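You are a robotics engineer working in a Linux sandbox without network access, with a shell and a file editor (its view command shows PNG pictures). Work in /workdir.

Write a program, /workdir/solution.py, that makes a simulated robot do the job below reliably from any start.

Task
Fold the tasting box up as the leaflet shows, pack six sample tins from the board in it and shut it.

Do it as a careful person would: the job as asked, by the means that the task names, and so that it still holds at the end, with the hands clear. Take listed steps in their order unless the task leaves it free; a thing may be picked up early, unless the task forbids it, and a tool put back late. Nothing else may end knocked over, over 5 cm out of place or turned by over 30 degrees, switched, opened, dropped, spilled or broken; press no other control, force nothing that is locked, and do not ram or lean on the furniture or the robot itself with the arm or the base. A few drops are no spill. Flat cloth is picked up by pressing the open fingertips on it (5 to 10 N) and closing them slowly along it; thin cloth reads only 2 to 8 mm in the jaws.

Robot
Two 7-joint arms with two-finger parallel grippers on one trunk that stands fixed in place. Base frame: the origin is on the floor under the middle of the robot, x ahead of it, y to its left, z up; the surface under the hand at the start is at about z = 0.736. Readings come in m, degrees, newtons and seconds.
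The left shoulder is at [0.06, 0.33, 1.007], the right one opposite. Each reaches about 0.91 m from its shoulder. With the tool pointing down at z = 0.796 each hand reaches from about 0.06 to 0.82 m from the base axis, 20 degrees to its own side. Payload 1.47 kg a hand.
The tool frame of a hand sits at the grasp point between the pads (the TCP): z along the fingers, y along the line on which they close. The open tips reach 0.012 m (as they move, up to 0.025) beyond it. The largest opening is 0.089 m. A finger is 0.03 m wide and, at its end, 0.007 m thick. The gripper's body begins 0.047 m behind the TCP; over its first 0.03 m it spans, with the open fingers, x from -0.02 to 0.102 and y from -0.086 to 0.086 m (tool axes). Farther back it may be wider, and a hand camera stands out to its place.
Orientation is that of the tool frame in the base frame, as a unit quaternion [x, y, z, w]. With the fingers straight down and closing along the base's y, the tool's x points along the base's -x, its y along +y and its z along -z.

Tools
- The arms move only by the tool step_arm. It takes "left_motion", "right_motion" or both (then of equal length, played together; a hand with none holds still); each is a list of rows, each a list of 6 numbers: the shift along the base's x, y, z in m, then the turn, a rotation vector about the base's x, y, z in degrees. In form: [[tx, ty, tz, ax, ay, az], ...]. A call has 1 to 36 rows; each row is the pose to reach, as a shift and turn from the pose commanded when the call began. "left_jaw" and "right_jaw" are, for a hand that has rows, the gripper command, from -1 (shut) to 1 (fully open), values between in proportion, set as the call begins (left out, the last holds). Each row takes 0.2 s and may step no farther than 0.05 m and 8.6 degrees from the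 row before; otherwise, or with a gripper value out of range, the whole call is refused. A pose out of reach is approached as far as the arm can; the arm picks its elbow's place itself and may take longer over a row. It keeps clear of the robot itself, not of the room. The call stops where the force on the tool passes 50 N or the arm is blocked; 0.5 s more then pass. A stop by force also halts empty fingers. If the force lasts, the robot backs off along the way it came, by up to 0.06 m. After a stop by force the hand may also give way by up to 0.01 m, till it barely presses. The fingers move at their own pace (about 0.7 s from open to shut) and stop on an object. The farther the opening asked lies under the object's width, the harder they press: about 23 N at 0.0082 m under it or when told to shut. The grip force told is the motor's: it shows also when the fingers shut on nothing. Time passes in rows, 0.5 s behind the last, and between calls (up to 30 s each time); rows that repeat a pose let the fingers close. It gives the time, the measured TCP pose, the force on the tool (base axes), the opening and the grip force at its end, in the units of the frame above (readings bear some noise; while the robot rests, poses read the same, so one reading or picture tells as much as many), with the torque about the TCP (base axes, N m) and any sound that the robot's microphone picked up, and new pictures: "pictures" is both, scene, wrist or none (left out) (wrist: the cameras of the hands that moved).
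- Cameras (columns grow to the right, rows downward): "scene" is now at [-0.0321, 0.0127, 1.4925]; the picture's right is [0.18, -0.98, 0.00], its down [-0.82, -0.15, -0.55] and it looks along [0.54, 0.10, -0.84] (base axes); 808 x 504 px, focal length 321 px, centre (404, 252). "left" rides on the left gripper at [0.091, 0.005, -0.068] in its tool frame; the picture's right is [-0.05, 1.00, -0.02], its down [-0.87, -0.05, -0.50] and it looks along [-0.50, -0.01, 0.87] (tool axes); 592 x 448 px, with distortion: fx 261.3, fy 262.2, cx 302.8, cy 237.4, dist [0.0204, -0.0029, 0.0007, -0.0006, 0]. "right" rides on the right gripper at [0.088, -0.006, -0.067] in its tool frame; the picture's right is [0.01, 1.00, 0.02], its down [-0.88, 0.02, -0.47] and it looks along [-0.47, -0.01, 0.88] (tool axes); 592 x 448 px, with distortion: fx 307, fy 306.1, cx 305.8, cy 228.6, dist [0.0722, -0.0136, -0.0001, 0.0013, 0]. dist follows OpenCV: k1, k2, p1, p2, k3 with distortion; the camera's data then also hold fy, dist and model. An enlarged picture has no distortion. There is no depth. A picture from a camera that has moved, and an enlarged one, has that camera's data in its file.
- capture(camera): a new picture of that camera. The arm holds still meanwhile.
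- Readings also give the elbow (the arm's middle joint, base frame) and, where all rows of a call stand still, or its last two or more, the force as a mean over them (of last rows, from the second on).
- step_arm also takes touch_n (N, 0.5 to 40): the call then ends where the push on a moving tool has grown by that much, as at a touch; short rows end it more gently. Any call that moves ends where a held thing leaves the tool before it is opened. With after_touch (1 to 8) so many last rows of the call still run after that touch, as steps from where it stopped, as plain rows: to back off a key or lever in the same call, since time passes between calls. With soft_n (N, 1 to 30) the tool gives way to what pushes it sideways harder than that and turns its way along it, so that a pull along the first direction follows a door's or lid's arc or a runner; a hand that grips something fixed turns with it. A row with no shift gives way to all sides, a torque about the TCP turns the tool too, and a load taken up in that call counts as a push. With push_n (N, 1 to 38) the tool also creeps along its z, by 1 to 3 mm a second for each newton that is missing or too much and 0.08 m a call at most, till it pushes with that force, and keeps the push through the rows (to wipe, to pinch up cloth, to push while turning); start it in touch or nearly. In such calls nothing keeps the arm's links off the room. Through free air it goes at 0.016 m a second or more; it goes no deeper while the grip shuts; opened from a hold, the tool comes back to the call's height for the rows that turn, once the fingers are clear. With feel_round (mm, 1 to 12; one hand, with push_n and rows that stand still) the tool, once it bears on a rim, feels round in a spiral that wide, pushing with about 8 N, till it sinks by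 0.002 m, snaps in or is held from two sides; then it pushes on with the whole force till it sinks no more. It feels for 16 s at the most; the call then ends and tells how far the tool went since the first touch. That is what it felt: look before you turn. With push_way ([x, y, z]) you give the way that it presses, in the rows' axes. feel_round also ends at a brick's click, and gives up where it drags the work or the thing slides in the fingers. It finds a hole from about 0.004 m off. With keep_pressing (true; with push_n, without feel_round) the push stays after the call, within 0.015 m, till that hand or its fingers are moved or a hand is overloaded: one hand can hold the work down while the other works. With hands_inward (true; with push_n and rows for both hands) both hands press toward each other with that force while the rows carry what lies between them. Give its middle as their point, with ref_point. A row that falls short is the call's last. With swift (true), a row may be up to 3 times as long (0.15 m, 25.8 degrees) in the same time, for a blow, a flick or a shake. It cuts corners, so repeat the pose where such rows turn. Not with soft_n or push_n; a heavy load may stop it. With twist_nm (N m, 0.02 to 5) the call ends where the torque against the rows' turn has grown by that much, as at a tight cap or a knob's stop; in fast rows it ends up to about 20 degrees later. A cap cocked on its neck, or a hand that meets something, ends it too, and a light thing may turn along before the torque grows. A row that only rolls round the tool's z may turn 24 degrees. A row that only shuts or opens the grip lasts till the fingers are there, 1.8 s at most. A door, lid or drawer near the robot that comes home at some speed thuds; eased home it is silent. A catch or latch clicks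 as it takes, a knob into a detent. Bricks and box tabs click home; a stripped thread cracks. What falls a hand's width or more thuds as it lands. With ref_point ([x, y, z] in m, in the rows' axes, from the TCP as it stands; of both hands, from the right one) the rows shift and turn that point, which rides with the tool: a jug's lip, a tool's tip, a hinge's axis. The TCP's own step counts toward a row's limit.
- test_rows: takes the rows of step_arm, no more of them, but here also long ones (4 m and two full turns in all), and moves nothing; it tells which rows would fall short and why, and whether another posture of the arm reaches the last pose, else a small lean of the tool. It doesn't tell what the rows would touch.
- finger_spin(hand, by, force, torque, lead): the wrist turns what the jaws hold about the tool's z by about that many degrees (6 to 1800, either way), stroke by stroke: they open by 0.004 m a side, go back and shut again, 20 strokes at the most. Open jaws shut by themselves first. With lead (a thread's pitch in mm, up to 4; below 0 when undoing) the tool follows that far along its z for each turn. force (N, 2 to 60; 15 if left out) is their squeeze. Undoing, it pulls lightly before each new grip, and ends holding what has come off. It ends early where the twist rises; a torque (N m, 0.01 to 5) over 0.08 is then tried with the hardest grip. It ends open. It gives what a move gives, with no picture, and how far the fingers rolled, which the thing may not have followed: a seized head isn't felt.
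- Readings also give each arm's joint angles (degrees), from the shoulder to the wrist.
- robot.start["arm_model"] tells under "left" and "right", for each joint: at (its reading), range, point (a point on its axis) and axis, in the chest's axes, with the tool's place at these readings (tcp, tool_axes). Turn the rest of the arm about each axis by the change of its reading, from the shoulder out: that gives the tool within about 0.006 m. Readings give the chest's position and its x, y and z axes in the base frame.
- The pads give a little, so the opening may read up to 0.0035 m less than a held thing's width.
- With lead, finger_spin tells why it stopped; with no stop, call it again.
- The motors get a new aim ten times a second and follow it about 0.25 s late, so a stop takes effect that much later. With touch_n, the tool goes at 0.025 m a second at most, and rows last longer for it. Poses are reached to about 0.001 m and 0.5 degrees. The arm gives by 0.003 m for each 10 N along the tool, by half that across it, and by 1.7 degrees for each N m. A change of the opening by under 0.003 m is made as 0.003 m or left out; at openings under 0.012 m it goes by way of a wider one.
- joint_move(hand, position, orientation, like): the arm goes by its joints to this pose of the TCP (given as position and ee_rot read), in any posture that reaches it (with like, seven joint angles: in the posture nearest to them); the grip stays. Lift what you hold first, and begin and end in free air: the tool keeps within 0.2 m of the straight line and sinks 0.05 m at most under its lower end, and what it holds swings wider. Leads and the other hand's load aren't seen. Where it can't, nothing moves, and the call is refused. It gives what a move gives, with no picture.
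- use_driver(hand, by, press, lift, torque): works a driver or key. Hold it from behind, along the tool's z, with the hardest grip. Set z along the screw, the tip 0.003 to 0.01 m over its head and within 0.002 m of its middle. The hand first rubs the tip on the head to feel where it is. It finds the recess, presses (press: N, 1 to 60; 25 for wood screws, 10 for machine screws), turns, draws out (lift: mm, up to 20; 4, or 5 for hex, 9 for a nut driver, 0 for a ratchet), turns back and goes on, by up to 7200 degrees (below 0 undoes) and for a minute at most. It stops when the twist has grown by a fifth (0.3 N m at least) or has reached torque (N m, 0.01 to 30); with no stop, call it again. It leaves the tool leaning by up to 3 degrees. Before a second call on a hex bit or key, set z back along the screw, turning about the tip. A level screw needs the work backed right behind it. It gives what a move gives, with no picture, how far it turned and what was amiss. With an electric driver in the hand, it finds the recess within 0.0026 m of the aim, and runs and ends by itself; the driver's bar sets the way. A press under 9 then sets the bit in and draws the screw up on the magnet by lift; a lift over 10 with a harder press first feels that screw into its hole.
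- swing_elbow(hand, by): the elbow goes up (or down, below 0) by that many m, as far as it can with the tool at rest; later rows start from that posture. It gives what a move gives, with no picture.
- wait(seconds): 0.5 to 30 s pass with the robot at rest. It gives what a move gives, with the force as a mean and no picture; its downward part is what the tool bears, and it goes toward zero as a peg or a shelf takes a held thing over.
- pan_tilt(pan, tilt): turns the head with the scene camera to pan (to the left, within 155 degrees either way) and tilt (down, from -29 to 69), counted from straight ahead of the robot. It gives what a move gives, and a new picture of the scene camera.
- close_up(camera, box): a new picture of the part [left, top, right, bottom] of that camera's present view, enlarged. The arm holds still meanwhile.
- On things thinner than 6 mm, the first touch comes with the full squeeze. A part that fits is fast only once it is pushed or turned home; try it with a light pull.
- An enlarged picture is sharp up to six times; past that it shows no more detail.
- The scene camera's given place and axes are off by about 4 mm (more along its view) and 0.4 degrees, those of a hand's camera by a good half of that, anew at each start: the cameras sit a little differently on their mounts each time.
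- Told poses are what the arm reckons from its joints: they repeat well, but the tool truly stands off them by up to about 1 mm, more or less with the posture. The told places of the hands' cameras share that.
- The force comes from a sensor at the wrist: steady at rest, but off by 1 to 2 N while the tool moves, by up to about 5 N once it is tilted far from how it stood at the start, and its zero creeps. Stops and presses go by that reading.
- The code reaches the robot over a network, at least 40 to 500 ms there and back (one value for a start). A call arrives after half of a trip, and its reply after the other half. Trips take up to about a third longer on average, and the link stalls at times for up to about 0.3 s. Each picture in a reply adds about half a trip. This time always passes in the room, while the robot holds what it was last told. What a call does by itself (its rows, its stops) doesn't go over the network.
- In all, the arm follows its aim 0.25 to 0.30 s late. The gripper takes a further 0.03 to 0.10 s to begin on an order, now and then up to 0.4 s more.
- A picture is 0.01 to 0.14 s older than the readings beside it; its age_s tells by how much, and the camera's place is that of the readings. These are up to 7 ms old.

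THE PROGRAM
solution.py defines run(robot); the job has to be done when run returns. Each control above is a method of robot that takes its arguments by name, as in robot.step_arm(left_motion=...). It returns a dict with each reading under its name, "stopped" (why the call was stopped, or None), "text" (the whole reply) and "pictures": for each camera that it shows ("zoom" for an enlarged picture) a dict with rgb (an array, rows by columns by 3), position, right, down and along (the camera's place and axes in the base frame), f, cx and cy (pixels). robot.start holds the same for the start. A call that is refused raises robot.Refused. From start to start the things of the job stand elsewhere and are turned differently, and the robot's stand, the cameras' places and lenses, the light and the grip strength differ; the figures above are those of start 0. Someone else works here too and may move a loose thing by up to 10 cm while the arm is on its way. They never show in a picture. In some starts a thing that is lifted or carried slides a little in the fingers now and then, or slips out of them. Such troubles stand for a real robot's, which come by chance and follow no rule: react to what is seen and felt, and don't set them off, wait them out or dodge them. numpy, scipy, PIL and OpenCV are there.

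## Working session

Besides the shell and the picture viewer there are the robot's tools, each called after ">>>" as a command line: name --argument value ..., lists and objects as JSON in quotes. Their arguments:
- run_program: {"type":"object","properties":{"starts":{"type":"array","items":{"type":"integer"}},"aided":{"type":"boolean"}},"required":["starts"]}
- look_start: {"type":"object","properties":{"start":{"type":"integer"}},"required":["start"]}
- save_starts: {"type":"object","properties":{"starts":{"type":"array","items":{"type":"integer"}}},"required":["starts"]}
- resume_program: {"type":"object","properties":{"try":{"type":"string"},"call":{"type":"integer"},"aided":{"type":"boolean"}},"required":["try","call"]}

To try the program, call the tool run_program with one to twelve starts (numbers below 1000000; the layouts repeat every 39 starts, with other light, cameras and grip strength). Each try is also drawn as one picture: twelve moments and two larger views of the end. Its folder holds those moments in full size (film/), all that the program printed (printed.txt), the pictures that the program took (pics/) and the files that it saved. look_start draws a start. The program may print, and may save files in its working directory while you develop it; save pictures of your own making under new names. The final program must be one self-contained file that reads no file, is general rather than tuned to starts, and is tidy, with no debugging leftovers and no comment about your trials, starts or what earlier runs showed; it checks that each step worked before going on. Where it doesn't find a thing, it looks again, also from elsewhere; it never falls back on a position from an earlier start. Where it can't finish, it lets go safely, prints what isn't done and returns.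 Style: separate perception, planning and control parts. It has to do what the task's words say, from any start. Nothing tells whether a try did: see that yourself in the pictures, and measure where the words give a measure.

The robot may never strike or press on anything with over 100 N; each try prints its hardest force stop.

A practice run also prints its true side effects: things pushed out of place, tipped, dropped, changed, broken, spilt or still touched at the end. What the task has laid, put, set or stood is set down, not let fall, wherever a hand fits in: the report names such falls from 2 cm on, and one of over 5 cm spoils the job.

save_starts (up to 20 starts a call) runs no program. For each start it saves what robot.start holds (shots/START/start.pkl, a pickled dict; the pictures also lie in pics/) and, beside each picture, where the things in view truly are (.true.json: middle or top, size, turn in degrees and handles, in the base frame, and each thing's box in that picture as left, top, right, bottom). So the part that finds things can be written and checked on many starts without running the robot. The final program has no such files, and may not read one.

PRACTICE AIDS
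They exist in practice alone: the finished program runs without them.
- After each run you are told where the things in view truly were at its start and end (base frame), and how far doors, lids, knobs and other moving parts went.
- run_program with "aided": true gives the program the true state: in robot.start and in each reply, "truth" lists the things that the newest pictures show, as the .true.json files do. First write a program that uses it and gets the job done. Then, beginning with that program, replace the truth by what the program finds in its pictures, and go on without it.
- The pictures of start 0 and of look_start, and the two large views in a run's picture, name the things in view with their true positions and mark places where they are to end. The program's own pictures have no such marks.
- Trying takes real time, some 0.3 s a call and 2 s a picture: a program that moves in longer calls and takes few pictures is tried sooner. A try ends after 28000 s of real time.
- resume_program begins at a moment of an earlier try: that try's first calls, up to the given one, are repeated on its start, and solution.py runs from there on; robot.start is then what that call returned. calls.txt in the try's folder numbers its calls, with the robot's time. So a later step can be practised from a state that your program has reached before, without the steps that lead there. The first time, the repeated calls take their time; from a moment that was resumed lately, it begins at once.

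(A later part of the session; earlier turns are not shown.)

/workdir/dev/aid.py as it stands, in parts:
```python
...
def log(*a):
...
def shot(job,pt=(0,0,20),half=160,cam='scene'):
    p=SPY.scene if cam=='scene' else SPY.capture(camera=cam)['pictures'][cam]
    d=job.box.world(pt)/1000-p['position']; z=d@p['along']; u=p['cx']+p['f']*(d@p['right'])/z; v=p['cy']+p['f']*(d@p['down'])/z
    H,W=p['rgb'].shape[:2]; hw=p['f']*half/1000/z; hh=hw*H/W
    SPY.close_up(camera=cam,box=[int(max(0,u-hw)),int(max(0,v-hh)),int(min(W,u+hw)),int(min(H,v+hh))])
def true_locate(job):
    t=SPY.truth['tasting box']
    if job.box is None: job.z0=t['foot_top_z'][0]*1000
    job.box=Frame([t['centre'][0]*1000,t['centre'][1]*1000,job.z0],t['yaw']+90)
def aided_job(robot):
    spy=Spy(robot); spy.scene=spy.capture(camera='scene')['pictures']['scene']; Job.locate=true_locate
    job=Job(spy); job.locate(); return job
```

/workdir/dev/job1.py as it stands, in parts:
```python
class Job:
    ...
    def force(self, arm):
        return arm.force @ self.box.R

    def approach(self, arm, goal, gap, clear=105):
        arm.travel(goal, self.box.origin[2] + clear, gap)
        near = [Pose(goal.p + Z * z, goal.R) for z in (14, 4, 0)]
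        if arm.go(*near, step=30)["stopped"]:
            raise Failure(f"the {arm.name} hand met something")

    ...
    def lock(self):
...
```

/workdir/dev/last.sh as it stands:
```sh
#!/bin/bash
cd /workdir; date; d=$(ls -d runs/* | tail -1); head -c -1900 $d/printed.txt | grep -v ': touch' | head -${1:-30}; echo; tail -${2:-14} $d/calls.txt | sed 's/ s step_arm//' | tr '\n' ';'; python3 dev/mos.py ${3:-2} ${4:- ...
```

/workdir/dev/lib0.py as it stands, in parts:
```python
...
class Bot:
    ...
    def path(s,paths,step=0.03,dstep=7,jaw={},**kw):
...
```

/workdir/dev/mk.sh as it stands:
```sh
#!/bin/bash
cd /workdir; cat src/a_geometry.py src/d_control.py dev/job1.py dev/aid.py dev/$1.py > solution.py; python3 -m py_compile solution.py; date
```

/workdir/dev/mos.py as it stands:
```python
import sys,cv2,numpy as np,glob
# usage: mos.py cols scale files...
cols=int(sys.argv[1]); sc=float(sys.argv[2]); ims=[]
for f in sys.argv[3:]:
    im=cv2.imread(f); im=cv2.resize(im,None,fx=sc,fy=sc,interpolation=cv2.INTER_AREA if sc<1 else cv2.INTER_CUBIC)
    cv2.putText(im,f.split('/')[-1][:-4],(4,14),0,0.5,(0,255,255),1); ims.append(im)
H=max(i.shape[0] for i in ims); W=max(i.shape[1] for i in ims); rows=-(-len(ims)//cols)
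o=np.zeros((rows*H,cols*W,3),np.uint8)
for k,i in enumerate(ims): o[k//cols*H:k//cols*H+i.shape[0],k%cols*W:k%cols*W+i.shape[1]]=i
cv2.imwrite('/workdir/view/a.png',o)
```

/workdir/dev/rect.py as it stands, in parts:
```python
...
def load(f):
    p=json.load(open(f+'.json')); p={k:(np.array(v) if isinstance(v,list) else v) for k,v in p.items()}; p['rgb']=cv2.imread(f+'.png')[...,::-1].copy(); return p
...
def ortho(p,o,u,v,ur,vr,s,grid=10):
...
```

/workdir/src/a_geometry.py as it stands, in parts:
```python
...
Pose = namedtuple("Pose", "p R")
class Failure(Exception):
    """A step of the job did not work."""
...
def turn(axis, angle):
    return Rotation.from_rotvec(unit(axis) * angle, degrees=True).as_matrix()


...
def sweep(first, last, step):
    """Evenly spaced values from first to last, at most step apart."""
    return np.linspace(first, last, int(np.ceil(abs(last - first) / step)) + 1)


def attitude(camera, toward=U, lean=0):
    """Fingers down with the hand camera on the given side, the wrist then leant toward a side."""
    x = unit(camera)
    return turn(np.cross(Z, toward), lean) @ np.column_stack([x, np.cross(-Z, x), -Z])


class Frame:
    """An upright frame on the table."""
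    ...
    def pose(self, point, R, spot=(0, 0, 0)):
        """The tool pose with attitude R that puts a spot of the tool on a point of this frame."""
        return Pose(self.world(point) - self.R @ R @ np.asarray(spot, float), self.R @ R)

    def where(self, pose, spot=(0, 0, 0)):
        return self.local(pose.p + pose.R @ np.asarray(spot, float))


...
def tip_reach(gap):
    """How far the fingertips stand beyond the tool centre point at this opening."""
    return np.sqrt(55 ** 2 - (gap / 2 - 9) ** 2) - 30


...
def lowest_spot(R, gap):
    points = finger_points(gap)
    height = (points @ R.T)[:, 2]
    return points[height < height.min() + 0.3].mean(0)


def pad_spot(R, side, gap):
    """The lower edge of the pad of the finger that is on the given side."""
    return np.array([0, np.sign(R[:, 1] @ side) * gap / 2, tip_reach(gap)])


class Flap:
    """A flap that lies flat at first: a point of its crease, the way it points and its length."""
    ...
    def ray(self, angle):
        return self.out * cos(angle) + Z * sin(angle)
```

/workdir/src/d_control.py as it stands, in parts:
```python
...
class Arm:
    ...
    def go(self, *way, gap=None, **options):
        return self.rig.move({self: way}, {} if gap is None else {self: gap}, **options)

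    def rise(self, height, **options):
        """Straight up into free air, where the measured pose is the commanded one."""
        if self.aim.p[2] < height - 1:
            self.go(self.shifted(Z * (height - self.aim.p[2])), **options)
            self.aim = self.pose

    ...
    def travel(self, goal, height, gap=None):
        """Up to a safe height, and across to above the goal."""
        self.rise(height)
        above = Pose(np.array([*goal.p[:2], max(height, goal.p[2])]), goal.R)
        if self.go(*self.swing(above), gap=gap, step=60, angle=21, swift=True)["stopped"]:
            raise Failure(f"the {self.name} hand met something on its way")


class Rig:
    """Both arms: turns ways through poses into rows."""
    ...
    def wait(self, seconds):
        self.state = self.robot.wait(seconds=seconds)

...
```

>>> resume_program --try "033_start17" --call 66 --aided true

```text
start 17: the program ran to its end; ended at 157 s after 10 calls; force stops 0; side effects: none; picture: runs/034_start17/film.png
truly, at the start (base frame, m): tasting box middle [0.501, 0.084, 0.74], turned -85.0 degrees; sample tin middle [0.51, -0.141, 0.759], turned -31.0 degrees; tasting box inside top [0.503, 0.084, 0.741], turned -85.0 degrees; sample tin middle [0.615, -0.201, 0.759], turned 136.0 degrees; sample tin middle [0.614, -0.107, 0.759], turned -89.0 degrees; sample tin middle [0.449, -0.199, 0.759], turned 122.0 degrees; sample tin middle [0.524, -0.21, 0.759], turned -144.0 degrees; sample tin middle [0.454, -0.116, 0.759], turned 71.0 degrees; tasting box front wall middle [0.408, 0.075, 0.74], turned to -0.0 degrees (shut 90.0, open 0.0); board middle [0.527, -0.163, 0.744], turned -84.0 degrees; tasting box wall top middle [0.381, 0.073, 0.74],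 turned to -0.0 degrees (shut 90.0, open 0.0); tasting box left front ear middle [0.397, 0.185, 0.74], turned to -0.0 degrees (shut 90.0, open 0.0); tasting box left side middle [0.492, 0.194, 0.74], turned to 0.0 degrees (shut 90.0, open 0.0); tasting box inner wall middle [0.354, 0.071, 0.74], turned to 0.0 degrees (shut 90.0, open 0.0); tasting box back wall middle [0.594, 0.092, 0.74], turned to -0.0 degrees (shut 90.0, open 0.0); tasting box right front ear middle [0.416, -0.035, 0.74], turned to -0.0 degrees (shut 90.0, open 0.0)
truly, at the end (base frame, m): tasting box middle [0.505, 0.082, 0.74], turned -85.0 degrees; sample tin middle [0.51, -0.141, 0.759], turned -31.0 degrees; tasting box inside top [0.506, 0.082, 0.742], turned -85.0 degrees; sample tin middle [0.615, -0.201, 0.759], turned 136.0 degrees; sample tin middle [0.614, -0.107, 0.759], turned -89.0 degrees; sample tin middle [0.449, -0.199, 0.759], turned 122.0 degrees; sample tin middle [0.524, -0.21, 0.759], turned -144.0 degrees; sample tin middle [0.454, -0.116, 0.759], turned 71.0 degrees; tasting box right back ear middle [0.578, 0.029, 0.764], turned to 84.0 degrees (shut 90.0, open 0.0); tasting box wall top middle [0.439, 0.076, 0.789], turned to 75.9 degrees (shut 90.0, open 0.0); tasting box right side middle [0.512, -0.004, 0.764], turned to 90.4 degrees (shut 90.0, open 0.0); tasting box inner wall middle [0.443, 0.077, 0.766], turned to 103.0 degrees (shut 90.0, open 0.0); tasting box front wall middle [0.436, 0.076, 0.764], turned to 89.6 degrees (shut 90.0, open 0.0); tasting box back wall middle [0.598, 0.091, 0.74], turned to 0.0 degrees (shut 90.0, open 0.0); tasting box left front ear middle [0.434, 0.133, 0.764], turned to 89.6 degrees (shut 90.0, open 0.0); tasting box right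 front ear middle [0.444, 0.019, 0.764], turned to 89.6 degrees (shut 90.0, open 0.0)
truly, parts that move: tasting box front wall turns from 90 (shut) to 0 (open) degrees: -0 at the start, -0 to 90.7 on the way, 89.6 at the end; tasting box wall top turns from 90 (shut) to 0 (open) degrees: -0 at the start, -0 to 97.7 on the way, 75.9 at the end; tasting box left front ear turns from 90 (shut) to 0 (open) degrees: -0 at the start, -0 to 95 on the way, 89.6 at the end; tasting box left side turns from 90 (shut) to 0 (open) degrees: 0 at the start, 0 to 90.4 on the way, 90.4 at the end; tasting box inner wall turns from 90 (shut) to 0 (open) degrees: 0 at the start, 0 to 108.7 on the way, 103 at the end; tasting box back wall turns from 90 (shut) to 0 (open) degrees: -0 at the start, -0 to -0 on the way, 0 at the end; tasting box right front ear turns from 90 (shut) to 0 (open) degrees: -0 at the start, -0 to 89.6 on the way, 89.6 at the end; tasting box right back ear turns from 90 (shut) to 0 (open) degrees: 84 at the start, 84 to 84 on the way, 84 at the end
148 down 40.8 1.4 [ 2.  -0.4  1.9] [-31.5  10.5   5.7]  top=98 in=44 fw=90 Rbe=84 Lfe=92 Rs=90 Lbe=84 Ls=90 box(0.508, 0.084, -85.0, 0)
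  > stopped in row 3 (left hand): the held thing left the tool; the commanded pose is now the measured one
150 gap 26.8 1.4 [ 2.5 -1.  -0.5] [-43.8  10.8   4.3]  top=97 in=62 fw=89 Lfe=90
151 gap 9.6 13.7 [-0.4  1.6  0.6] [-60.7  10.7   5.3]  top=72 in=109 fw=90
154 w 9.6 13.6 [-0.9  2.3  0.3] [-60.7  10.6   5.3] 
155 open  top=75 in=104
157 free  top=76 in=103 box(0.505, 0.082, -85.0, 0)
```

```bash
cd /workdir && tail -4 runs/034_start17/calls.txt && cat > dev/t2.py <<'E'
def run(robot):
    j=aided_job(robot); L,R=j.left,j.right
    log()
    A=attitude(V); spot=np.array([0,0,tip_reach(0)])
    R.travel(j.box.pose((0,-200,150),attitude(-V)),j.z0+130)
    L.travel(j.box.pose((-20,10,110),attitude(U)),j.z0+110,gap=89)
    SPY.close_up(camera='left',box=[0,0,592,448])
    j.approach(L,j.box.pose((-62,10,55),A,spot),0,clear=100)
    for z in (52,49,46,43):
        L.go(j.box.pose((-62,10,z),A,spot),step=2); log(z,j.force(L),j.box.where(L.pose,spot))
    j.rig.wait(3); log('dwell'); print(j.rig.state['text'], list(j.rig.state))
    L.travel(j.box.pose((-20,10,110),attitude(U)),j.z0+110,gap=89); log('free')
    SPY.close_up(camera='left',box=[0,0,592,448])
    j.rig.wait(5); log('later')
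E
dev/mk.sh t2
```

```text
73 154.9 s step_arm
74 156.2 s step_arm
75 157.2 s step_arm
76 157.2 s close_up
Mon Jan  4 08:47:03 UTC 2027
```

>>> resume_program --try "034_start17" --call 75 --aided true

```text
start 17: the program ran to its end; ended at 180 s after 16 calls; force stops 0; side effects: none; picture: runs/035_start17/film.png
truly, at the start (base frame, m): tasting box middle [0.501, 0.084, 0.74], turned -85.0 degrees; sample tin middle [0.51, -0.141, 0.759], turned -31.0 degrees; tasting box inside top [0.503, 0.084, 0.741], turned -85.0 degrees; sample tin middle [0.615, -0.201, 0.759], turned 136.0 degrees; sample tin middle [0.614, -0.107, 0.759], turned -89.0 degrees; sample tin middle [0.449, -0.199, 0.759], turned 122.0 degrees; sample tin middle [0.524, -0.21, 0.759], turned -144.0 degrees; sample tin middle [0.454, -0.116, 0.759], turned 71.0 degrees; tasting box front wall middle [0.408, 0.075, 0.74], turned to -0.0 degrees (shut 90.0, open 0.0); board middle [0.527, -0.163, 0.744], turned -84.0 degrees; tasting box wall top middle [0.381, 0.073, 0.74], turned to -0.0 degrees (shut 90.0, open 0.0); tasting box left front ear middle [0.397, 0.185, 0.74], turned to -0.0 degrees (shut 90.0, open 0.0); tasting box left side middle [0.492, 0.194, 0.74], turned to 0.0 degrees (shut 90.0, open 0.0); tasting box inner wall middle [0.354, 0.071, 0.74], turned to 0.0 degrees (shut 90.0, open 0.0); tasting box back wall middle [0.594, 0.092, 0.74], turned to -0.0 degrees (shut 90.0, open 0.0); tasting box right front ear middle [0.416, -0.035, 0.74], turned to -0.0 degrees (shut 90.0, open 0.0)
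truly, at the end (base frame, m): tasting box middle [0.504, 0.082, 0.74], turned -85.0 degrees; sample tin middle [0.51, -0.141, 0.759], turned -31.0 degrees; tasting box inside top [0.506, 0.082, 0.742], turned -85.0 degrees; sample tin middle [0.615, -0.201, 0.759], turned 136.0 degrees; sample tin middle [0.614, -0.107, 0.759], turned -89.0 degrees; sample tin middle [0.449, -0.199, 0.759], turned 122.0 degrees; sample tin middle [0.524, -0.21, 0.759], turned -144.0 degrees; sample tin middle [0.454, -0.116, 0.759], turned 71.0 degrees; tasting box wall top middle [0.438, 0.076, 0.788], turned to 89.5 degrees (shut 90.0, open 0.0); tasting box inner wall middle [0.442, 0.077, 0.764], turned to 89.7 degrees (shut 90.0, open 0.0); tasting box front wall middle [0.435, 0.076, 0.764], turned to 89.4 degrees (shut 90.0, open 0.0); tasting box left front ear middle [0.433, 0.133, 0.764], turned to 89.6 degrees (shut 90.0, open 0.0); tasting box left side middle [0.497, 0.168, 0.764], turned to 90.4 degrees (shut 90.0, open 0.0); tasting box right side middle [0.512, -0.004, 0.764], turned to 90.4 degrees (shut 90.0, open 0.0); tasting box left back ear middle [0.567, 0.148, 0.764], turned to 83.7 degrees (shut 90.0, open 0.0); tasting box right back ear middle [0.578, 0.029, 0.764], turned to 84.0 degrees (shut 90.0, open 0.0)
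truly, parts that move: tasting box front wall turns from 90 (shut) to 0 (open) degrees: -0 at the start, -0 to 90.7 on the way, 89.4 at the end; tasting box wall top turns from 90 (shut) to 0 (open) degrees: -0 at the start, -0 to 97.7 on the way, 89.5 at the end; tasting box left front ear turns from 90 (shut) to 0 (open) degrees: -0 at the start, -0 to 95 on the way, 89.6 at the end; tasting box left side turns from 90 (shut) to 0 (open) degrees: 0 at the start, 0 to 90.4 on the way, 90.4 at the end; tasting box inner wall turns from 90 (shut) to 0 (open) degrees: 0 at the start, 0 to 108.7 on the way, 89.7 at the end; tasting box back wall turns from 90 (shut) to 0 (open) degrees: -0 at the start, -0 to -0 on the way, 0 at the end; tasting box right front ear turns from 90 (shut) to 0 (open) degrees: -0 at the start, -0 to 95 on the way, 89.6 at the end; tasting box right back ear turns from 90 (shut) to 0 (open) degrees: 84 at the start, 84 to 84 on the way, 84 at the end
157  Rbe=84 top=76 Rs=90 in=103 fw=90 Lfe=90 Rfe=90 Lbe=84 box(0.505, 0.082, -85.0, 0)
165 52 [-0.5 -0.3  1.7] [-61.8  10.2  53.1]  top=78 in=101 Ls=90
  > heard: click, click
166 49 [-0.8  1.   6.8] [-61.6  10.   52.2]  top=81 in=98
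167 46 [-3.1  2.7 13.7] [-60.7   9.9  52.1]  top=83 in=96 fw=90
168 43 [-3.2  3.7 17.6] [-60.5  10.1  51.3]  top=88 in=91
172 dwell  top=89 in=90
clock: 171.8
left_position: [0.4438, 0.0868, 0.8135]
left_ee_rot: [0.677, 0.736, -0.001, 0.003]
left_ft_force: [-3.7, 3.5, 18.0]
left_mean force: [-3.58, 3.45, 17.83]
left_wrist_torque: [0.16, 0.07, 0.01]
left_finger_gap: 0.0
left_gripper_force: 22.3
left_joint angles: [-104.8, -15.2, 137.1, 131.1, 16.7, 38.6, 114.9]
left_elbow: [0.124, 0.2291, 1.28]
right_position: [0.5228, -0.1168, 0.8883]
right_ee_rot: [0.739, -0.674, 0.002, 0.002]
right_ft_force: [0.7, 0.7, -0.4]
right_mean force: [0.64, 0.66, -0.39]
right_wrist_torque: [-0.11, 0.1, 0.01]
right_finger_gap: 0.0
right_gripper_force: 22.6
right_joint angles: [68.1, 17.8, -46.6, 114.4, 15.6, 54.3, 98.4]
right_elbow: [0.142, -0.229, 1.2751]
chest position: [-0.0004, -0.0002, 1.0069]
chest axes: [[1.0, 0.0, 0.0003], [0.0, 1.0, 0.0], [-0.0003, 0.0, 1.0]]
head pan, tilt: [-0.7, 52.9] ['stopped', 'text', 'clock', 'left_position', 'left_ee_rot', 'left_ft_force', 'left_mean force', 'left_wrist_torque', 'left_finger_gap', 'left_gripper_force', 'left_joint angles', 'left_elbow', 'right_position', 'right_ee_rot', 'right_ft_force', 'right_mean force', 'right_wrist_torque', 'right_finger_gap', 'right_gripper_force', 'right_joint angles', 'right_elbow', 'chest position', 'chest axes', 'head pan, tilt', 'truth', 'pictures']
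174 free  fw=89 box(0.504, 0.082, -85.0, 0)
180 later
```

```bash
cd /workdir && dev/last.sh 8 22 2 1
```

```text
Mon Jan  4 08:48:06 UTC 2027

70 150.9;71 153.5 s wait;72 153.5 s close_up;73 154.9;74 156.2;75 157.2;76 157.2 s capture;77 158.3;78 159.5;79 161.3;80 161.4 s close_up;81 163.0;82 164.2;83 165.2;84 166.2;85 167.2;86 168.2;87 171.8 s wait;88 172.8;89 174.4;90 174.4 s close_up;91 180.0 s wait;
```

View /workdir/view/a.png

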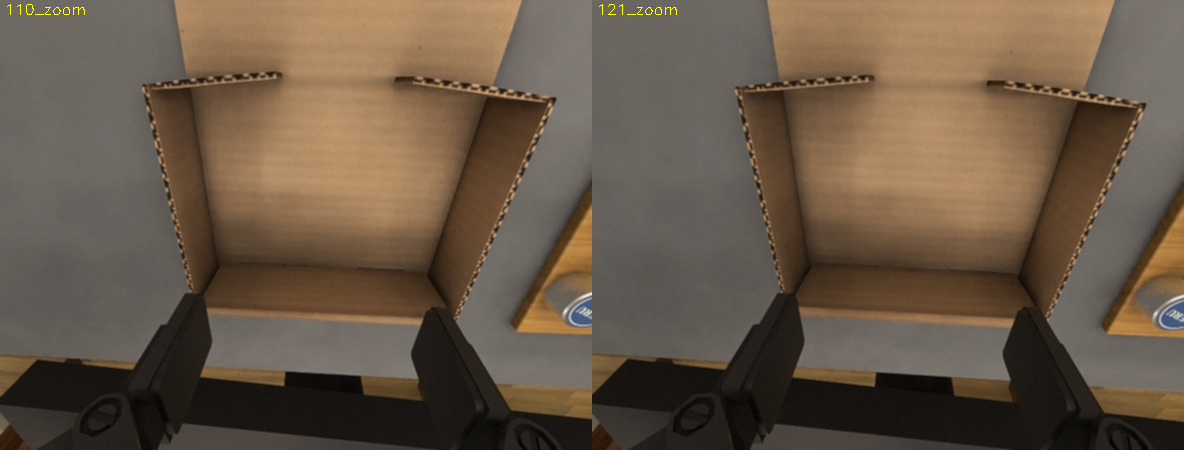

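```bash
cd /workdir
cat dev/rect.py dev/survey.py; python3 - <<'E'
import json,glob
f=glob.glob('/workdir/shots/9/pics/*scene.true.json')[0]
for t in json.load(open(f)): print(str(t)[:230])
E
```

```text
import json,cv2,numpy as np
from scipy.spatial.transform import Rotation as Rot
def load(f):
    p=json.load(open(f+'.json')); p={k:(np.array(v) if isinstance(v,list) else v) for k,v in p.items()}; p['rgb']=cv2.imread(f+'.png')[...,::-1].copy(); return p
def proj(p,P):
    d=P-p['position']; z=d@p['along']; x=d@p['right']/z; y=d@p['down']/z
    if p.get('dist') is not None:
        k1,k2,p1,p2,k3=p['dist']; r=x*x+y*y; g=1+k1*r+k2*r*r+k3*r**3
        x,y=x*g+2*p1*x*y+p2*(r+2*x*x),y*g+p1*(r+2*y*y)+2*p2*x*y
    return np.stack([p['cx']+p['f']*x,p['cy']+p.get('fy',p['f'])*y],-1)
def ortho(p,o,u,v,ur,vr,s,grid=10):
    U,V=np.meshgrid(np.arange(ur[0],ur[1],1/s),np.arange(vr[0],vr[1],1/s))
    q=proj(p,o+(U[...,None]*u+V[...,None]*v)/1000).astype(np.float32)
    im=cv2.remap(p['rgb'],q[...,0],q[...,1],cv2.INTER_CUBIC)[...,::-1].copy()
    if grid:
        ov=im.copy()
        for a in range(int(np.ceil(ur[0]/grid))*grid,ur[1],grid):
            x=int((a-ur[0])*s); cv2.line(ov,(x,0),(x,9999),(0,0,255) if a%(5*grid)==0 else (255,255,0),1)
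        for a in range(int(np.ceil(vr[0]/grid))*grid,vr[1],grid):
            x=int((a-vr[0])*s); cv2.line(ov,(0,x),(9999,x),(0,0,255) if a%(5*grid)==0 else (255,255,0),1)
        im=cv2.addWeighted(im,0.7,ov,0.3,0)
        for a in range(int(np.ceil(ur[0]/grid/2))*grid*2,ur[1],grid*2): cv2.putText(im,str(a),(int((a-ur[0])*s),10),0,0.35,(0,255,255))
        for a in range(int(np.ceil(vr[0]/grid/2))*grid*2,vr[1],grid*2): cv2.putText(im,str(a),(0,int((a-vr[0])*s)),0,0.35,(0,255,255))
    return im
import json,glob,pickle,numpy as np,cv2
for s in range(40):
    th={}
    tins=set()
    for c in ['scene','left','right']:
        for t in json.load(open(f'shots/{s}/pics/000_{c}.true.json'))['things']:
            th[t['name']]=t
            if t['name']=='sample tin': tins.add(tuple(t['centre']))
    b=th['tasting box']; fw=th.get('tasting box front wall'); bw=th.get('tasting box back wall')
    a=np.radians(b['yaw']+90); d=[np.cos(a),np.sin(a)]
    print(s,b['centre'],b['size'],b['yaw'],'lid dir %.0f'%np.degrees(np.arctan2(d[1],d[0])),th['tasting box inside']['size'],'board',[th.get('board',{}).get(k) for k in ('centre','size','yaw')],len(tins),th['sample tin']['size'],[n for n in th if not n.startswith('tasting') and n not in('board','sample tin')])
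ims=[pickle.load(open(f'shots/{s}/start.pkl','rb'))['pictures']['scene']['rgb'][40:380,130:630] for s in range(40)]
for k in range(0,40,12):
    sub=ims[k:k+12]
    while len(sub)<12: sub.append(sub[0]*0)
    cv2.imwrite(f'view/sv{k}.png',np.vstack([np.hstack(sub[i:i+4]) for i in (0,4,8)])[...,::-1])
time_s
things
```

```bash
cd /workdir && cat > dev/top.py <<'E'
import sys,json,cv2,numpy as np
sys.path.insert(0,'dev'); from rect import *
ims=[]
for s in range(39):
    p=load(f'shots/{s}/pics/000_scene')
    T=[t for c in ('scene','left','right') for t in json.load(open(f'shots/{s}/pics/000_{c}.true.json'))['things']]
    b=[t for t in T if t['name']=='tasting box'][0]; z=b['foot_top_z'][0]
    im=ortho(p,np.array([0,0,z]),np.array([0,-1,0]),np.array([-1,0,0]),(-850,450),(-1100,-180),0.2,0)
    for x in (300,400,500,700): cv2.line(im,(0,(1100-x)//5),(260,(1100-x)//5),(0,255,255) if x==500 else (90,160,90),1) if x in(300,500,700) else 0
    for y in (0,500): cv2.line(im,((850-y)//5,0),((850-y)//5,200),(90,160,90),1)
    cv2.putText(im,str(s),(3,14),0,0.5,(0,0,255),2); ims.append(cv2.copyMakeBorder(im,0,2,0,2,0))
ims+=[ims[0]*0]*3
cv2.imwrite('view/a.png',np.vstack([np.hstack(ims[i:i+7]) for i in range(0,42,7)]))
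E
python3 dev/top.py
```

```text
(no output)
```

View /workdir/view/a.png

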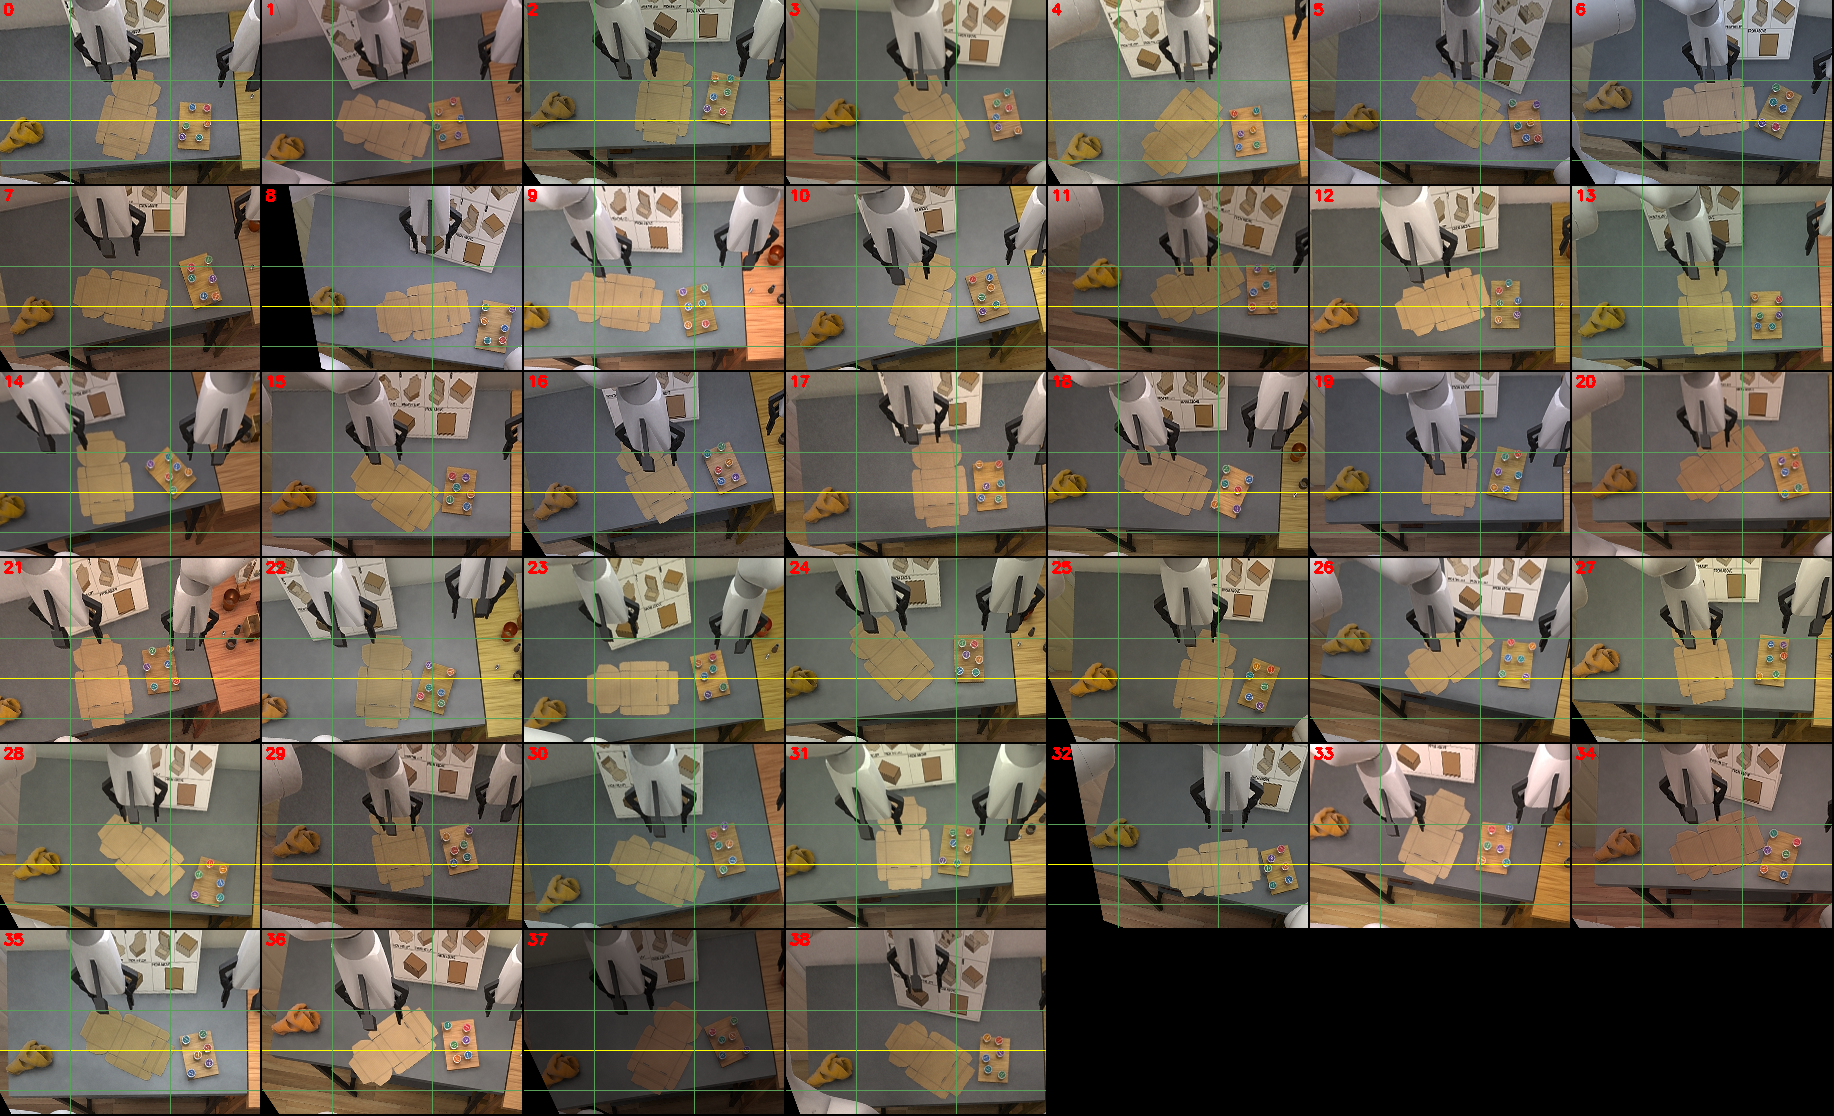

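```bash
cd /workdir
python3 - <<'E'
import pickle,cv2,numpy as np
d=pickle.load(open('shots/38/start.pkl','rb'))
for k,v in d['arm_model'].items():
    print(k, v)
ims=[cv2.imread(f'shots/{s}/pics/000_scene.png')[0:330,100:650] for s in (38,5,1,8)]
cv2.imwrite('view/a.png',np.vstack([np.hstack(ims[:2]),np.hstack(ims[2:])]))
E
```

```text
left {'at': [11.84, 6.65, 16.23, 100.81, -1.93, 72.83, -151.44], 'range': [[-175.0, 175.0], [-116.0, 118.0], [-175.0, 175.0], [-3.0, 181.0], [-175.0, 175.0], [-95.0, 178.0], [-175.0, 175.0]], 'point': [[0.06, 0.33, 0.0], [0.06, 0.33, 0.0], [0.0932, 0.323, 0.291], [0.1392, 0.2984, 0.2852], [0.448, 0.1335, 0.258], [0.448, 0.1335, 0.258], [0.5147, 0.0971, 0.161]], 'axis': [[0.0, 0.0, -1.0], [0.2052, 0.9787, 0.0], [-0.1133, 0.0238, -0.9933], [0.4687, 0.8828, -0.0323], [-0.8393, 0.4564, 0.2954], [0.4777, 0.8785, -0.0002], [0.0003, 0.0001, 1.0]], 'slides': [False, False, False, False, False, False, False], 'tcp': [0.5147, 0.0971, 0.0112], 'tool_axes': [[-1.0, -0.0005, 0.0003], [-0.0005, 1.0, -0.0001], [-0.0003, -0.0001, -1.0]]}
right {'at': [78.04, -48.51, -49.92, 123.18, -35.05, 92.43, -141.86], 'range': [[-175.0, 175.0], [-116.0, 118.0], [-175.0, 175.0], [-3.0, 181.0], [-175.0, 175.0], [-95.0, 178.0], [-175.0, 175.0]], 'point': [[0.06, -0.33, 0.0], [0.06, -0.33, 0.0], [0.0145, -0.5447, 0.1941], [0.0585, -0.5311, 0.2194], [0.3529, -0.3562, 0.297], [0.3529, -0.3562, 0.297], [0.4126, -0.3093, 0.1999]], 'axis': [[0.0, 0.0, 1.0], [-0.9783, 0.2072, 0.0], [-0.1552, -0.7328, 0.6625], [-0.5249, 0.6293, 0.5731], [0.7854, 0.6176, 0.0412], [-0.6181, 0.7861, -0.0008], [-0.0004, -0.0013, -1.0]], 'slides': [False, False, False, False, False, False, False], 'tcp': [0.4125, -0.3095, 0.0501], 'tool_axes': [[-1.0, -0.0008, 0.0004], [-0.0008, 1.0, -0.0013], [-0.0004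, -0.0013, -1.0]]}
```

View /workdir/view/a.png

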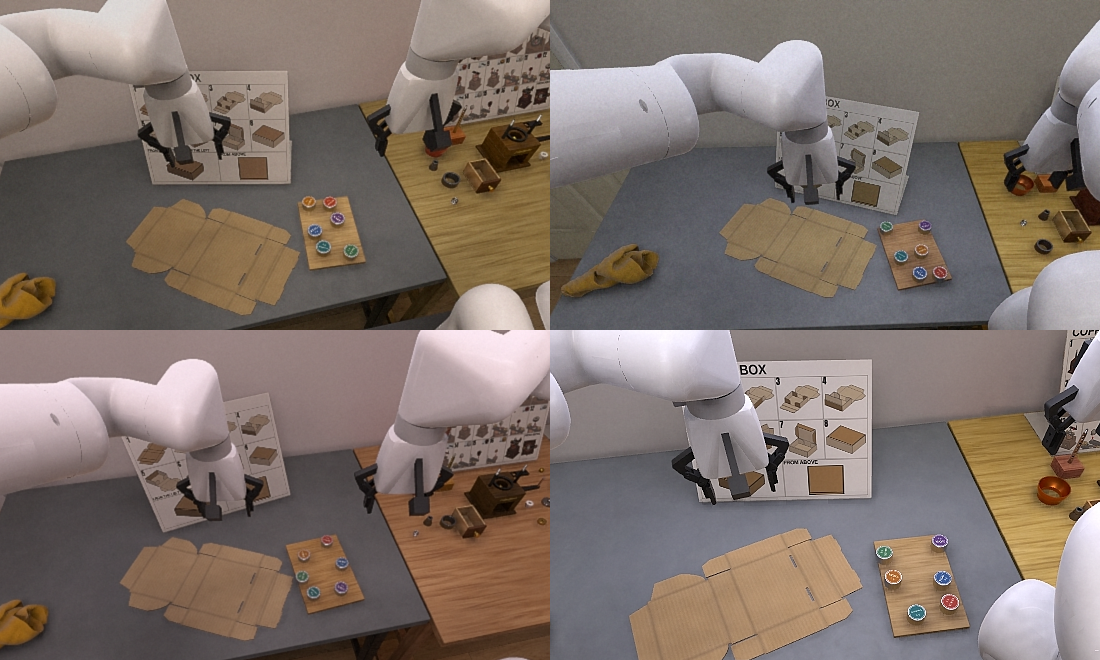

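```bash
cd /workdir
cat > dev/job2.py <<'E'
class Job:
    def __init__(self, robot):
        self.rig = Rig(robot)
        self.left, self.right = self.rig.arms
        self.box = None

    def force(self, arm):
        return arm.force @ self.box.R

    def level(self, height):
        return self.box.origin[2] + height

    def approach(self, arm, goal, gap, clear=105):
        arm.travel(goal, self.level(clear), gap)
        near = [Pose(goal.p + Z * z, goal.R) for z in (14, 4, 0)]
        if arm.go(*near, step=30)["stopped"]:
            raise Failure(f"the {arm.name} hand met something")

    def hold(self, arm, u, v, force=28):
        R = attitude(V if v > 0 else -V, arm.side * U, 35)
        self.approach(arm, self.box.pose((u, v, 3), R, lowest_spot(R, 0)), 0)
        arm.go(*[arm.aim] * 5, push_n=force, soft_n=1, keep_pressing=True, push_way=[0, 0, -1])
        arm.aim = arm.pose
        log('hold', self.box.where(arm.pose, lowest_spot(R, 0)), self.force(arm))
        self.locate()

    def hook_attitude(self, flap, lean):
        return attitude(U if abs(flap.out @ V) > 0.5 else -V, flap.out, lean)

    def lift_edge(self, arm, flap, top, preload=7, gap=34):
        box, R = self.box, self.hook_attitude(flap, 8)
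        spot = pad_spot(R, flap.out, gap)
        outside = flap.crease + flap.out * (flap.length + 5)
        self.approach(arm, box.pose(outside + 4 * Z, R, spot), gap)
        arm.aim = arm.pose
        zero = self.force(arm)
        arm.go(box.pose(outside - 3.5 * Z, R, spot), step=3)
        level = box.where(arm.pose, spot)[2] + 0.2 - 1.5
        log('seat', box.where(arm.pose, spot), self.force(arm) - zero)

        def at(angle, depth):
            return box.pose(flap.crease + (flap.length - depth) * flap.ray(angle) + level * flap.ray(angle + 90), R, spot)

        arm.go(at(0, -5), *[at(0, d) for d in sweep(-1, preload, 3)], *[at(a, preload) for a in sweep(0, top, 5)])
        log('lift', box.where(arm.pose, spot), self.force(arm) - zero)
        return (self.force(arm) - zero) @ flap.out > 2

    def push_pose(self, flap, angle, lean, preload=0, gap=34, overlap=10):
        R = self.hook_attitude(flap, lean)
        point = (flap.crease + (flap.length - preload) * flap.ray(angle) + 1.5 * flap.ray(angle - 90)
                 - overlap * flap.ray(max(angle, 90 - lean)))
        return self.box.pose(point, R, pad_spot(R, flap.out, gap))

    def crease(self, arm, flap, peak=164, dwell=5, aside=0):
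        low = np.degrees(np.arcsin(10.2 / flap.length))
        top = 13 + (low + 6) / 0.57
        if not self.lift_edge(arm, flap, top):
            raise Failure('slip')
        self.locate()
        way = [self.push_pose(flap, top, 10, -14)]
        flap = Flap(flap.name, *(flap.crease + aside)[:2], flap.out, flap.length)
        at = lambda *a: self.push_pose(flap, *a)
        way += [at(2 * low, 16, -12), at(low, 16, -10), at(low, 16, -5), at(low + 1, 16, 0), at(low + 2, 16, 3)]
        arm.go(*way, *[at(a, np.interp(a, [15, 50, 120], [16, 8, 0]), np.interp(a, [50, 90], [4, 0])) for a in sweep(low + 7, peak, 8)])
        log('peak', self.force(arm))
        self.rig.wait(dwell)
        log('dwell', self.force(arm))
        arm.go(*[at(a, 0, np.interp(a, [70, 110], [-14, 0])) for a in sweep(peak - 15, 70, 18)])
        log('rest', self.force(arm))
        self.locate()

    def carry(self, arm, goal):
        R = attitude(-V); spot = np.array([0, 0, tip_reach(10)]); at = (-66, 0, 16)
        self.approach(arm, self.box.pose(at, R, spot), 30)
        arm.go(arm.aim, gap=0)
        log('pinch', arm.gap)
        a = self.box
        arm.go(*[Frame(a.origin + k * (goal.origin - a.origin), a.yaw + k * (goal.yaw - a.yaw)).pose(at, R, spot) for k in np.linspace(0, 1, 16)])
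        arm.go(arm.aim, gap=30)
        self.locate(); log('carried')
E
sed -i 's/job1/job2/' dev/mk.sh
cat > dev/t2.py <<'E'
def run(robot):
    j=aided_job(robot); L,R=j.left,j.right
    L.travel(Pose(np.array([450,330,j.z0+130]),attitude(V)),j.z0+130)
    j.carry(R,Frame([490,90,j.z0],90))
    wing=lambda s:Flap('wing',197,81.5*s,s*V,40.2)
    j.hold(R,145,-40); j.crease(L,wing(1)); shot(j,(120,0,20),220)
    L.travel(j.box.pose((260,0,110),attitude(U)),j.level(110))
    j.hold(R,145,45); j.crease(L,wing(-1))
    j.crease(L,Flap('tuck',245,25,U,41),dwell=8,aside=-50*V)
    L.rise(j.level(120)); shot(j,(120,0,20),220)
E
dev/mk.sh t2
```

```text
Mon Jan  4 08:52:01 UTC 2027
```

>>> resume_program --try "035_start17" --call 89 --aided true

```text
start 17: the program ran to its end; ended at 269 s after 43 calls; force stops 0; side effects: taster lid is still touched; taster left back ear is still touched; picture: runs/036_start17/film.png
truly, at the start (base frame, m): tasting box middle [0.501, 0.084, 0.74], turned -85.0 degrees; sample tin middle [0.51, -0.141, 0.759], turned -31.0 degrees; tasting box inside top [0.503, 0.084, 0.741], turned -85.0 degrees; sample tin middle [0.615, -0.201, 0.759], turned 136.0 degrees; sample tin middle [0.614, -0.107, 0.759], turned -89.0 degrees; sample tin middle [0.449, -0.199, 0.759], turned 122.0 degrees; sample tin middle [0.524, -0.21, 0.759], turned -144.0 degrees; sample tin middle [0.454, -0.116, 0.759], turned 71.0 degrees; tasting box front wall middle [0.408, 0.075, 0.74], turned to -0.0 degrees (shut 90.0, open 0.0); board middle [0.527, -0.163, 0.744], turned -84.0 degrees; tasting box wall top middle [0.381, 0.073, 0.74], turned to -0.0 degrees (shut 90.0, open 0.0); tasting box left front ear middle [0.397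, 0.185, 0.74], turned to -0.0 degrees (shut 90.0, open 0.0); tasting box left side middle [0.492, 0.194, 0.74], turned to 0.0 degrees (shut 90.0, open 0.0); tasting box inner wall middle [0.354, 0.071, 0.74], turned to 0.0 degrees (shut 90.0, open 0.0); tasting box back wall middle [0.594, 0.092, 0.74], turned to -0.0 degrees (shut 90.0, open 0.0); tasting box right front ear middle [0.416, -0.035, 0.74], turned to -0.0 degrees (shut 90.0, open 0.0)
truly, at the end (base frame, m): tasting box middle [0.488, 0.089, 0.74], turned -1.0 degrees; sample tin middle [0.51, -0.141, 0.759], turned -31.0 degrees; tasting box inside top [0.488, 0.09, 0.742], turned -1.0 degrees; sample tin middle [0.449, -0.199, 0.759], turned 122.0 degrees; sample tin middle [0.524, -0.21, 0.759], turned -144.0 degrees; sample tin middle [0.454, -0.116, 0.759], turned 71.0 degrees; tasting box left lid wing middle [0.411, 0.274, 0.758], turned to 95.6 degrees (shut 90.0, open 0.0); tasting box lid middle [0.491, 0.27, 0.74], turned to 0.1 degrees (shut 90.0, open 0.0); tasting box back wall middle [0.49, 0.182, 0.74], turned to -0.1 degrees (shut 90.0, open 0.0); tasting box left back ear middle [0.43, 0.15, 0.763], turned to 101.2 degrees (shut 90.0, open 0.0); tasting box lid flap middle [0.492, 0.331, 0.759], turned to 96.6 degrees (shut 90.0, open 0.0); tasting box right back ear middle [0.548, 0.156, 0.763], turned to 84.0 degrees (shut 90.0, open 0.0); tasting box right lid wing middle [0.571, 0.271, 0.758], turned to 95.3 degrees (shut 90.0, open 0.0); tasting box left side middle [0.402, 0.09, 0.764], turned to 91.6 degrees (shut 90.0, open 0.0); tasting box right side middle [0.574, 0.087, 0.764], turned to 91.6 degrees (shut 90.0, open 0.0); tasting box inner wall middle [0.487, 0.026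, 0.765], turned to 90.8 degrees (shut 90.0, open 0.0)
truly, parts that move: tasting box front wall turns from 90 (shut) to 0 (open) degrees: -0 at the start, -0 to 90.6 on the way, 89.4 at the end; tasting box wall top turns from 90 (shut) to 0 (open) degrees: -0 at the start, -0 to 89.7 on the way, 88.3 at the end; tasting box left front ear turns from 90 (shut) to 0 (open) degrees: -0 at the start, -0 to 90.1 on the way, 89.6 at the end; tasting box left side turns from 90 (shut) to 0 (open) degrees: 0 at the start, 0 to 91.6 on the way, 91.6 at the end; tasting box inner wall turns from 90 (shut) to 0 (open) degrees: 0 at the start, 0 to 103 on the way, 90.8 at the end; tasting box back wall turns from 90 (shut) to 0 (open) degrees: -0 at the start, -0.1 to 3.3 on the way, -0.1 at the end; tasting box right front ear turns from 90 (shut) to 0 (open) degrees: -0 at the start, -0 to -0 on the way, -0 at the end; tasting box right back ear turns from 90 (shut) to 0 (open) degrees: 84 at the start, 83.9 to 88.7 on the way, 84 at the end
181 pinch 9.6  top=90 in=91 fw=90 Lfe=90 Ls=90 Rs=90 Lbe=84 Rbe=84 box(0.504, 0.082, -85.0, 0)
186 carried  top=88 box(0.49, 0.09, 0.0, 0)
191 hold [148.  -43.6   1.7] [ 0.9  1.  21.8]  Rs=92 Rbe=86 bw=3 box(0.491, 0.09, 0.0, 3)
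195 seat [196.7 126.3   1.5] [ 0.9  3.9 13.2] 
199 lift [198.1 110.3  24.1] [ 1.8 12.3  3.6]  Lw=35 box(0.491, 0.09, -1.0, 3)
204 peak [-1.   3.3  2.5]  Lw=163 box(0.491, 0.091, -1.0, 3)
210 dwell [0.2 1.6 2. ] 
212 rest [-0.5  0.8 -0.2]  Lw=96
222 hold [147.2  43.7   1.3] [-3.   2.5 25.7]  Ls=92 Lbe=102 Rbe=84 bw=-0 box(0.488, 0.088, -1.0, 0)
226 seat [ 197.  -128.7    1.1] [-0.1 -0.3  4.8]  Lbe=101
229 lift [ 197.9 -108.6   30.1] [ 0.8 -8.6  2.8]  Rw=45 box(0.488, 0.089, -1.0, 0)
235 peak [-0.4 -1.5  2.5]  Rw=162
241 dwell [-0.5 -2.   1.9]  Rw=163
242 rest [-0.4  0.5  0.2]  Rw=95
248 seat [291.8  24.9   1.2] [1.2 2.2 6.3] 
252 lift [273.   25.3  28.1] [9.1 0.3 2.8]  lid flap=42
258 peak [2.4 0.8 1.9]  lid flap=162
266 dwell [ 1.6 -0.3  1.4] 
268 rest [-0.6  0.4 -0.1]  lid flap=97
```

```bash
cd /workdir && dev/last.sh 8 8 2 0.8
```

```text
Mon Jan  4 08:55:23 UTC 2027

125 247.2;126 248.3;127 252.2;128 257.9;129 266.5 s wait;130 268.3;131 269.3;132 269.4 s close_up;
```

View /workdir/view/a.png

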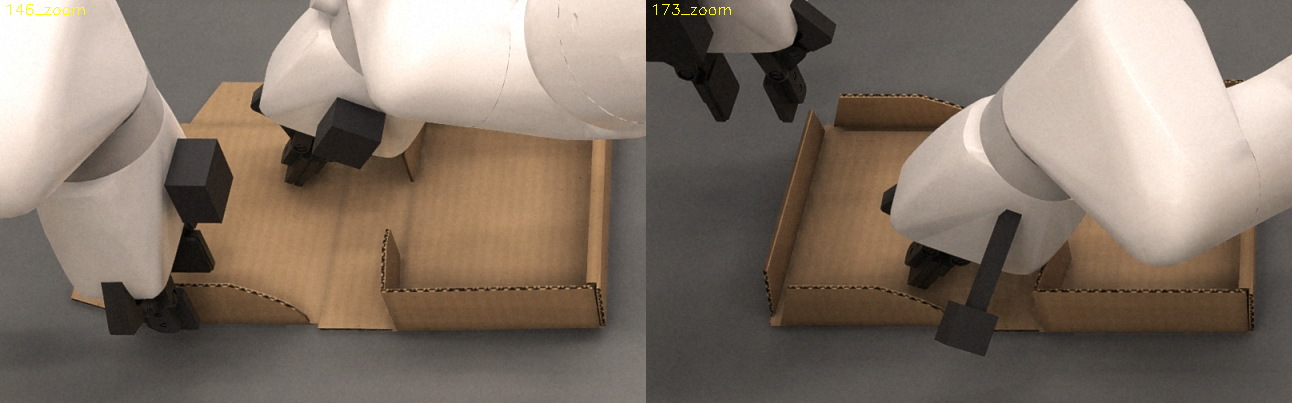

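```bash
cd /workdir
cat >> dev/job2.py <<'E'

    def pinch(self, arm):
        R = attitude(-V); spot = np.array([0, 0, tip_reach(10)]); at = (-66, 0, 16)
        self.approach(arm, self.box.pose(at, R, spot), 30)
        arm.go(arm.aim, gap=0)
        log('pinch', arm.gap); self.locate()

    def raise_lid(self):
        arm, flap, gap = self.left, Flap('lid', 69, 0, U, 177.5), 64
        self.pinch(self.right)
        self.lift_edge(arm, flap, 10, preload=5, gap=gap)
        at = lambda a, lean, pre, over: self.push_pose(flap, a, lean, pre, gap, over)
        for k in ((14, 10, 5, 0), (20, 15, 5, 0), (30, 20, 5, 2), (45, 20, 5, 5), (60, 20, 5, 10), (80, 15, 3, 12), (100, 10, 3, 12)):
            arm.go(at(*k), step=15); log(k[0], self.force(arm))
        self.rig.wait(4)
        arm.go(*[at(a, 15, 3, 12) for a in sweep(90, 40, 10)], at(40, 15, -20, 12)); log('rest')

    def pack(self):
        arm = self.right
        arm.go(arm.aim, gap=30)
        spots = [(u, v) for u in (29, -25) for v in (-51, 51, 0)]
        SPY.capture(camera='scene')
        tins = [np.array(c) * 1000 for c in ([0.51, -0.141, 0.759], [0.615, -0.201, 0.759], [0.614, -0.107, 0.759], [0.449, -0.199, 0.759], [0.524, -0.21, 0.759], [0.454, -0.116, 0.759])]
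        spot = np.array([0, 0, tip_reach(38)])
        for tin, (u, v) in zip(tins, spots):
            def room(yaw):
                y = turn(Z, yaw) @ V
                return min(np.linalg.norm(tin + s * 32 * y - o) for s in (1, -1) for o in tins if o is not tin)
            yaw = max(range(-45, 136, 15), key=room)
            R = attitude(turn(Z, yaw) @ U)
            self.approach(arm, Pose(tin - 5 * Z - R @ spot, R), 54, clear=90)
            arm.go(arm.aim, gap=0)
            goal = self.box.pose((u, v, 3 + 5.5), attitude(U - V), spot)
            arm.travel(goal, self.level(90))
            f = arm.force
            arm.go(Pose(goal.p + 6 * Z, goal.R), goal, step=25)
            log('set', arm.gap, arm.force - f)
            arm.go(arm.aim, gap=arm.gap + 7)
        arm.rise(self.level(100))
E
cat > dev/t2.py <<'E'
def run(robot):
    j=aided_job(robot); L,R=j.left,j.right
    R.rise(j.level(105)); j.locate()
    j.raise_lid(); shot(j,(80,0,40),220)
    j.pack(); R.travel(j.box.pose((-150,0,100),attitude(U)),j.level(100)); shot(j,(80,0,40),220)
E
dev/mk.sh t2
```

```text
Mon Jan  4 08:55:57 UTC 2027
```

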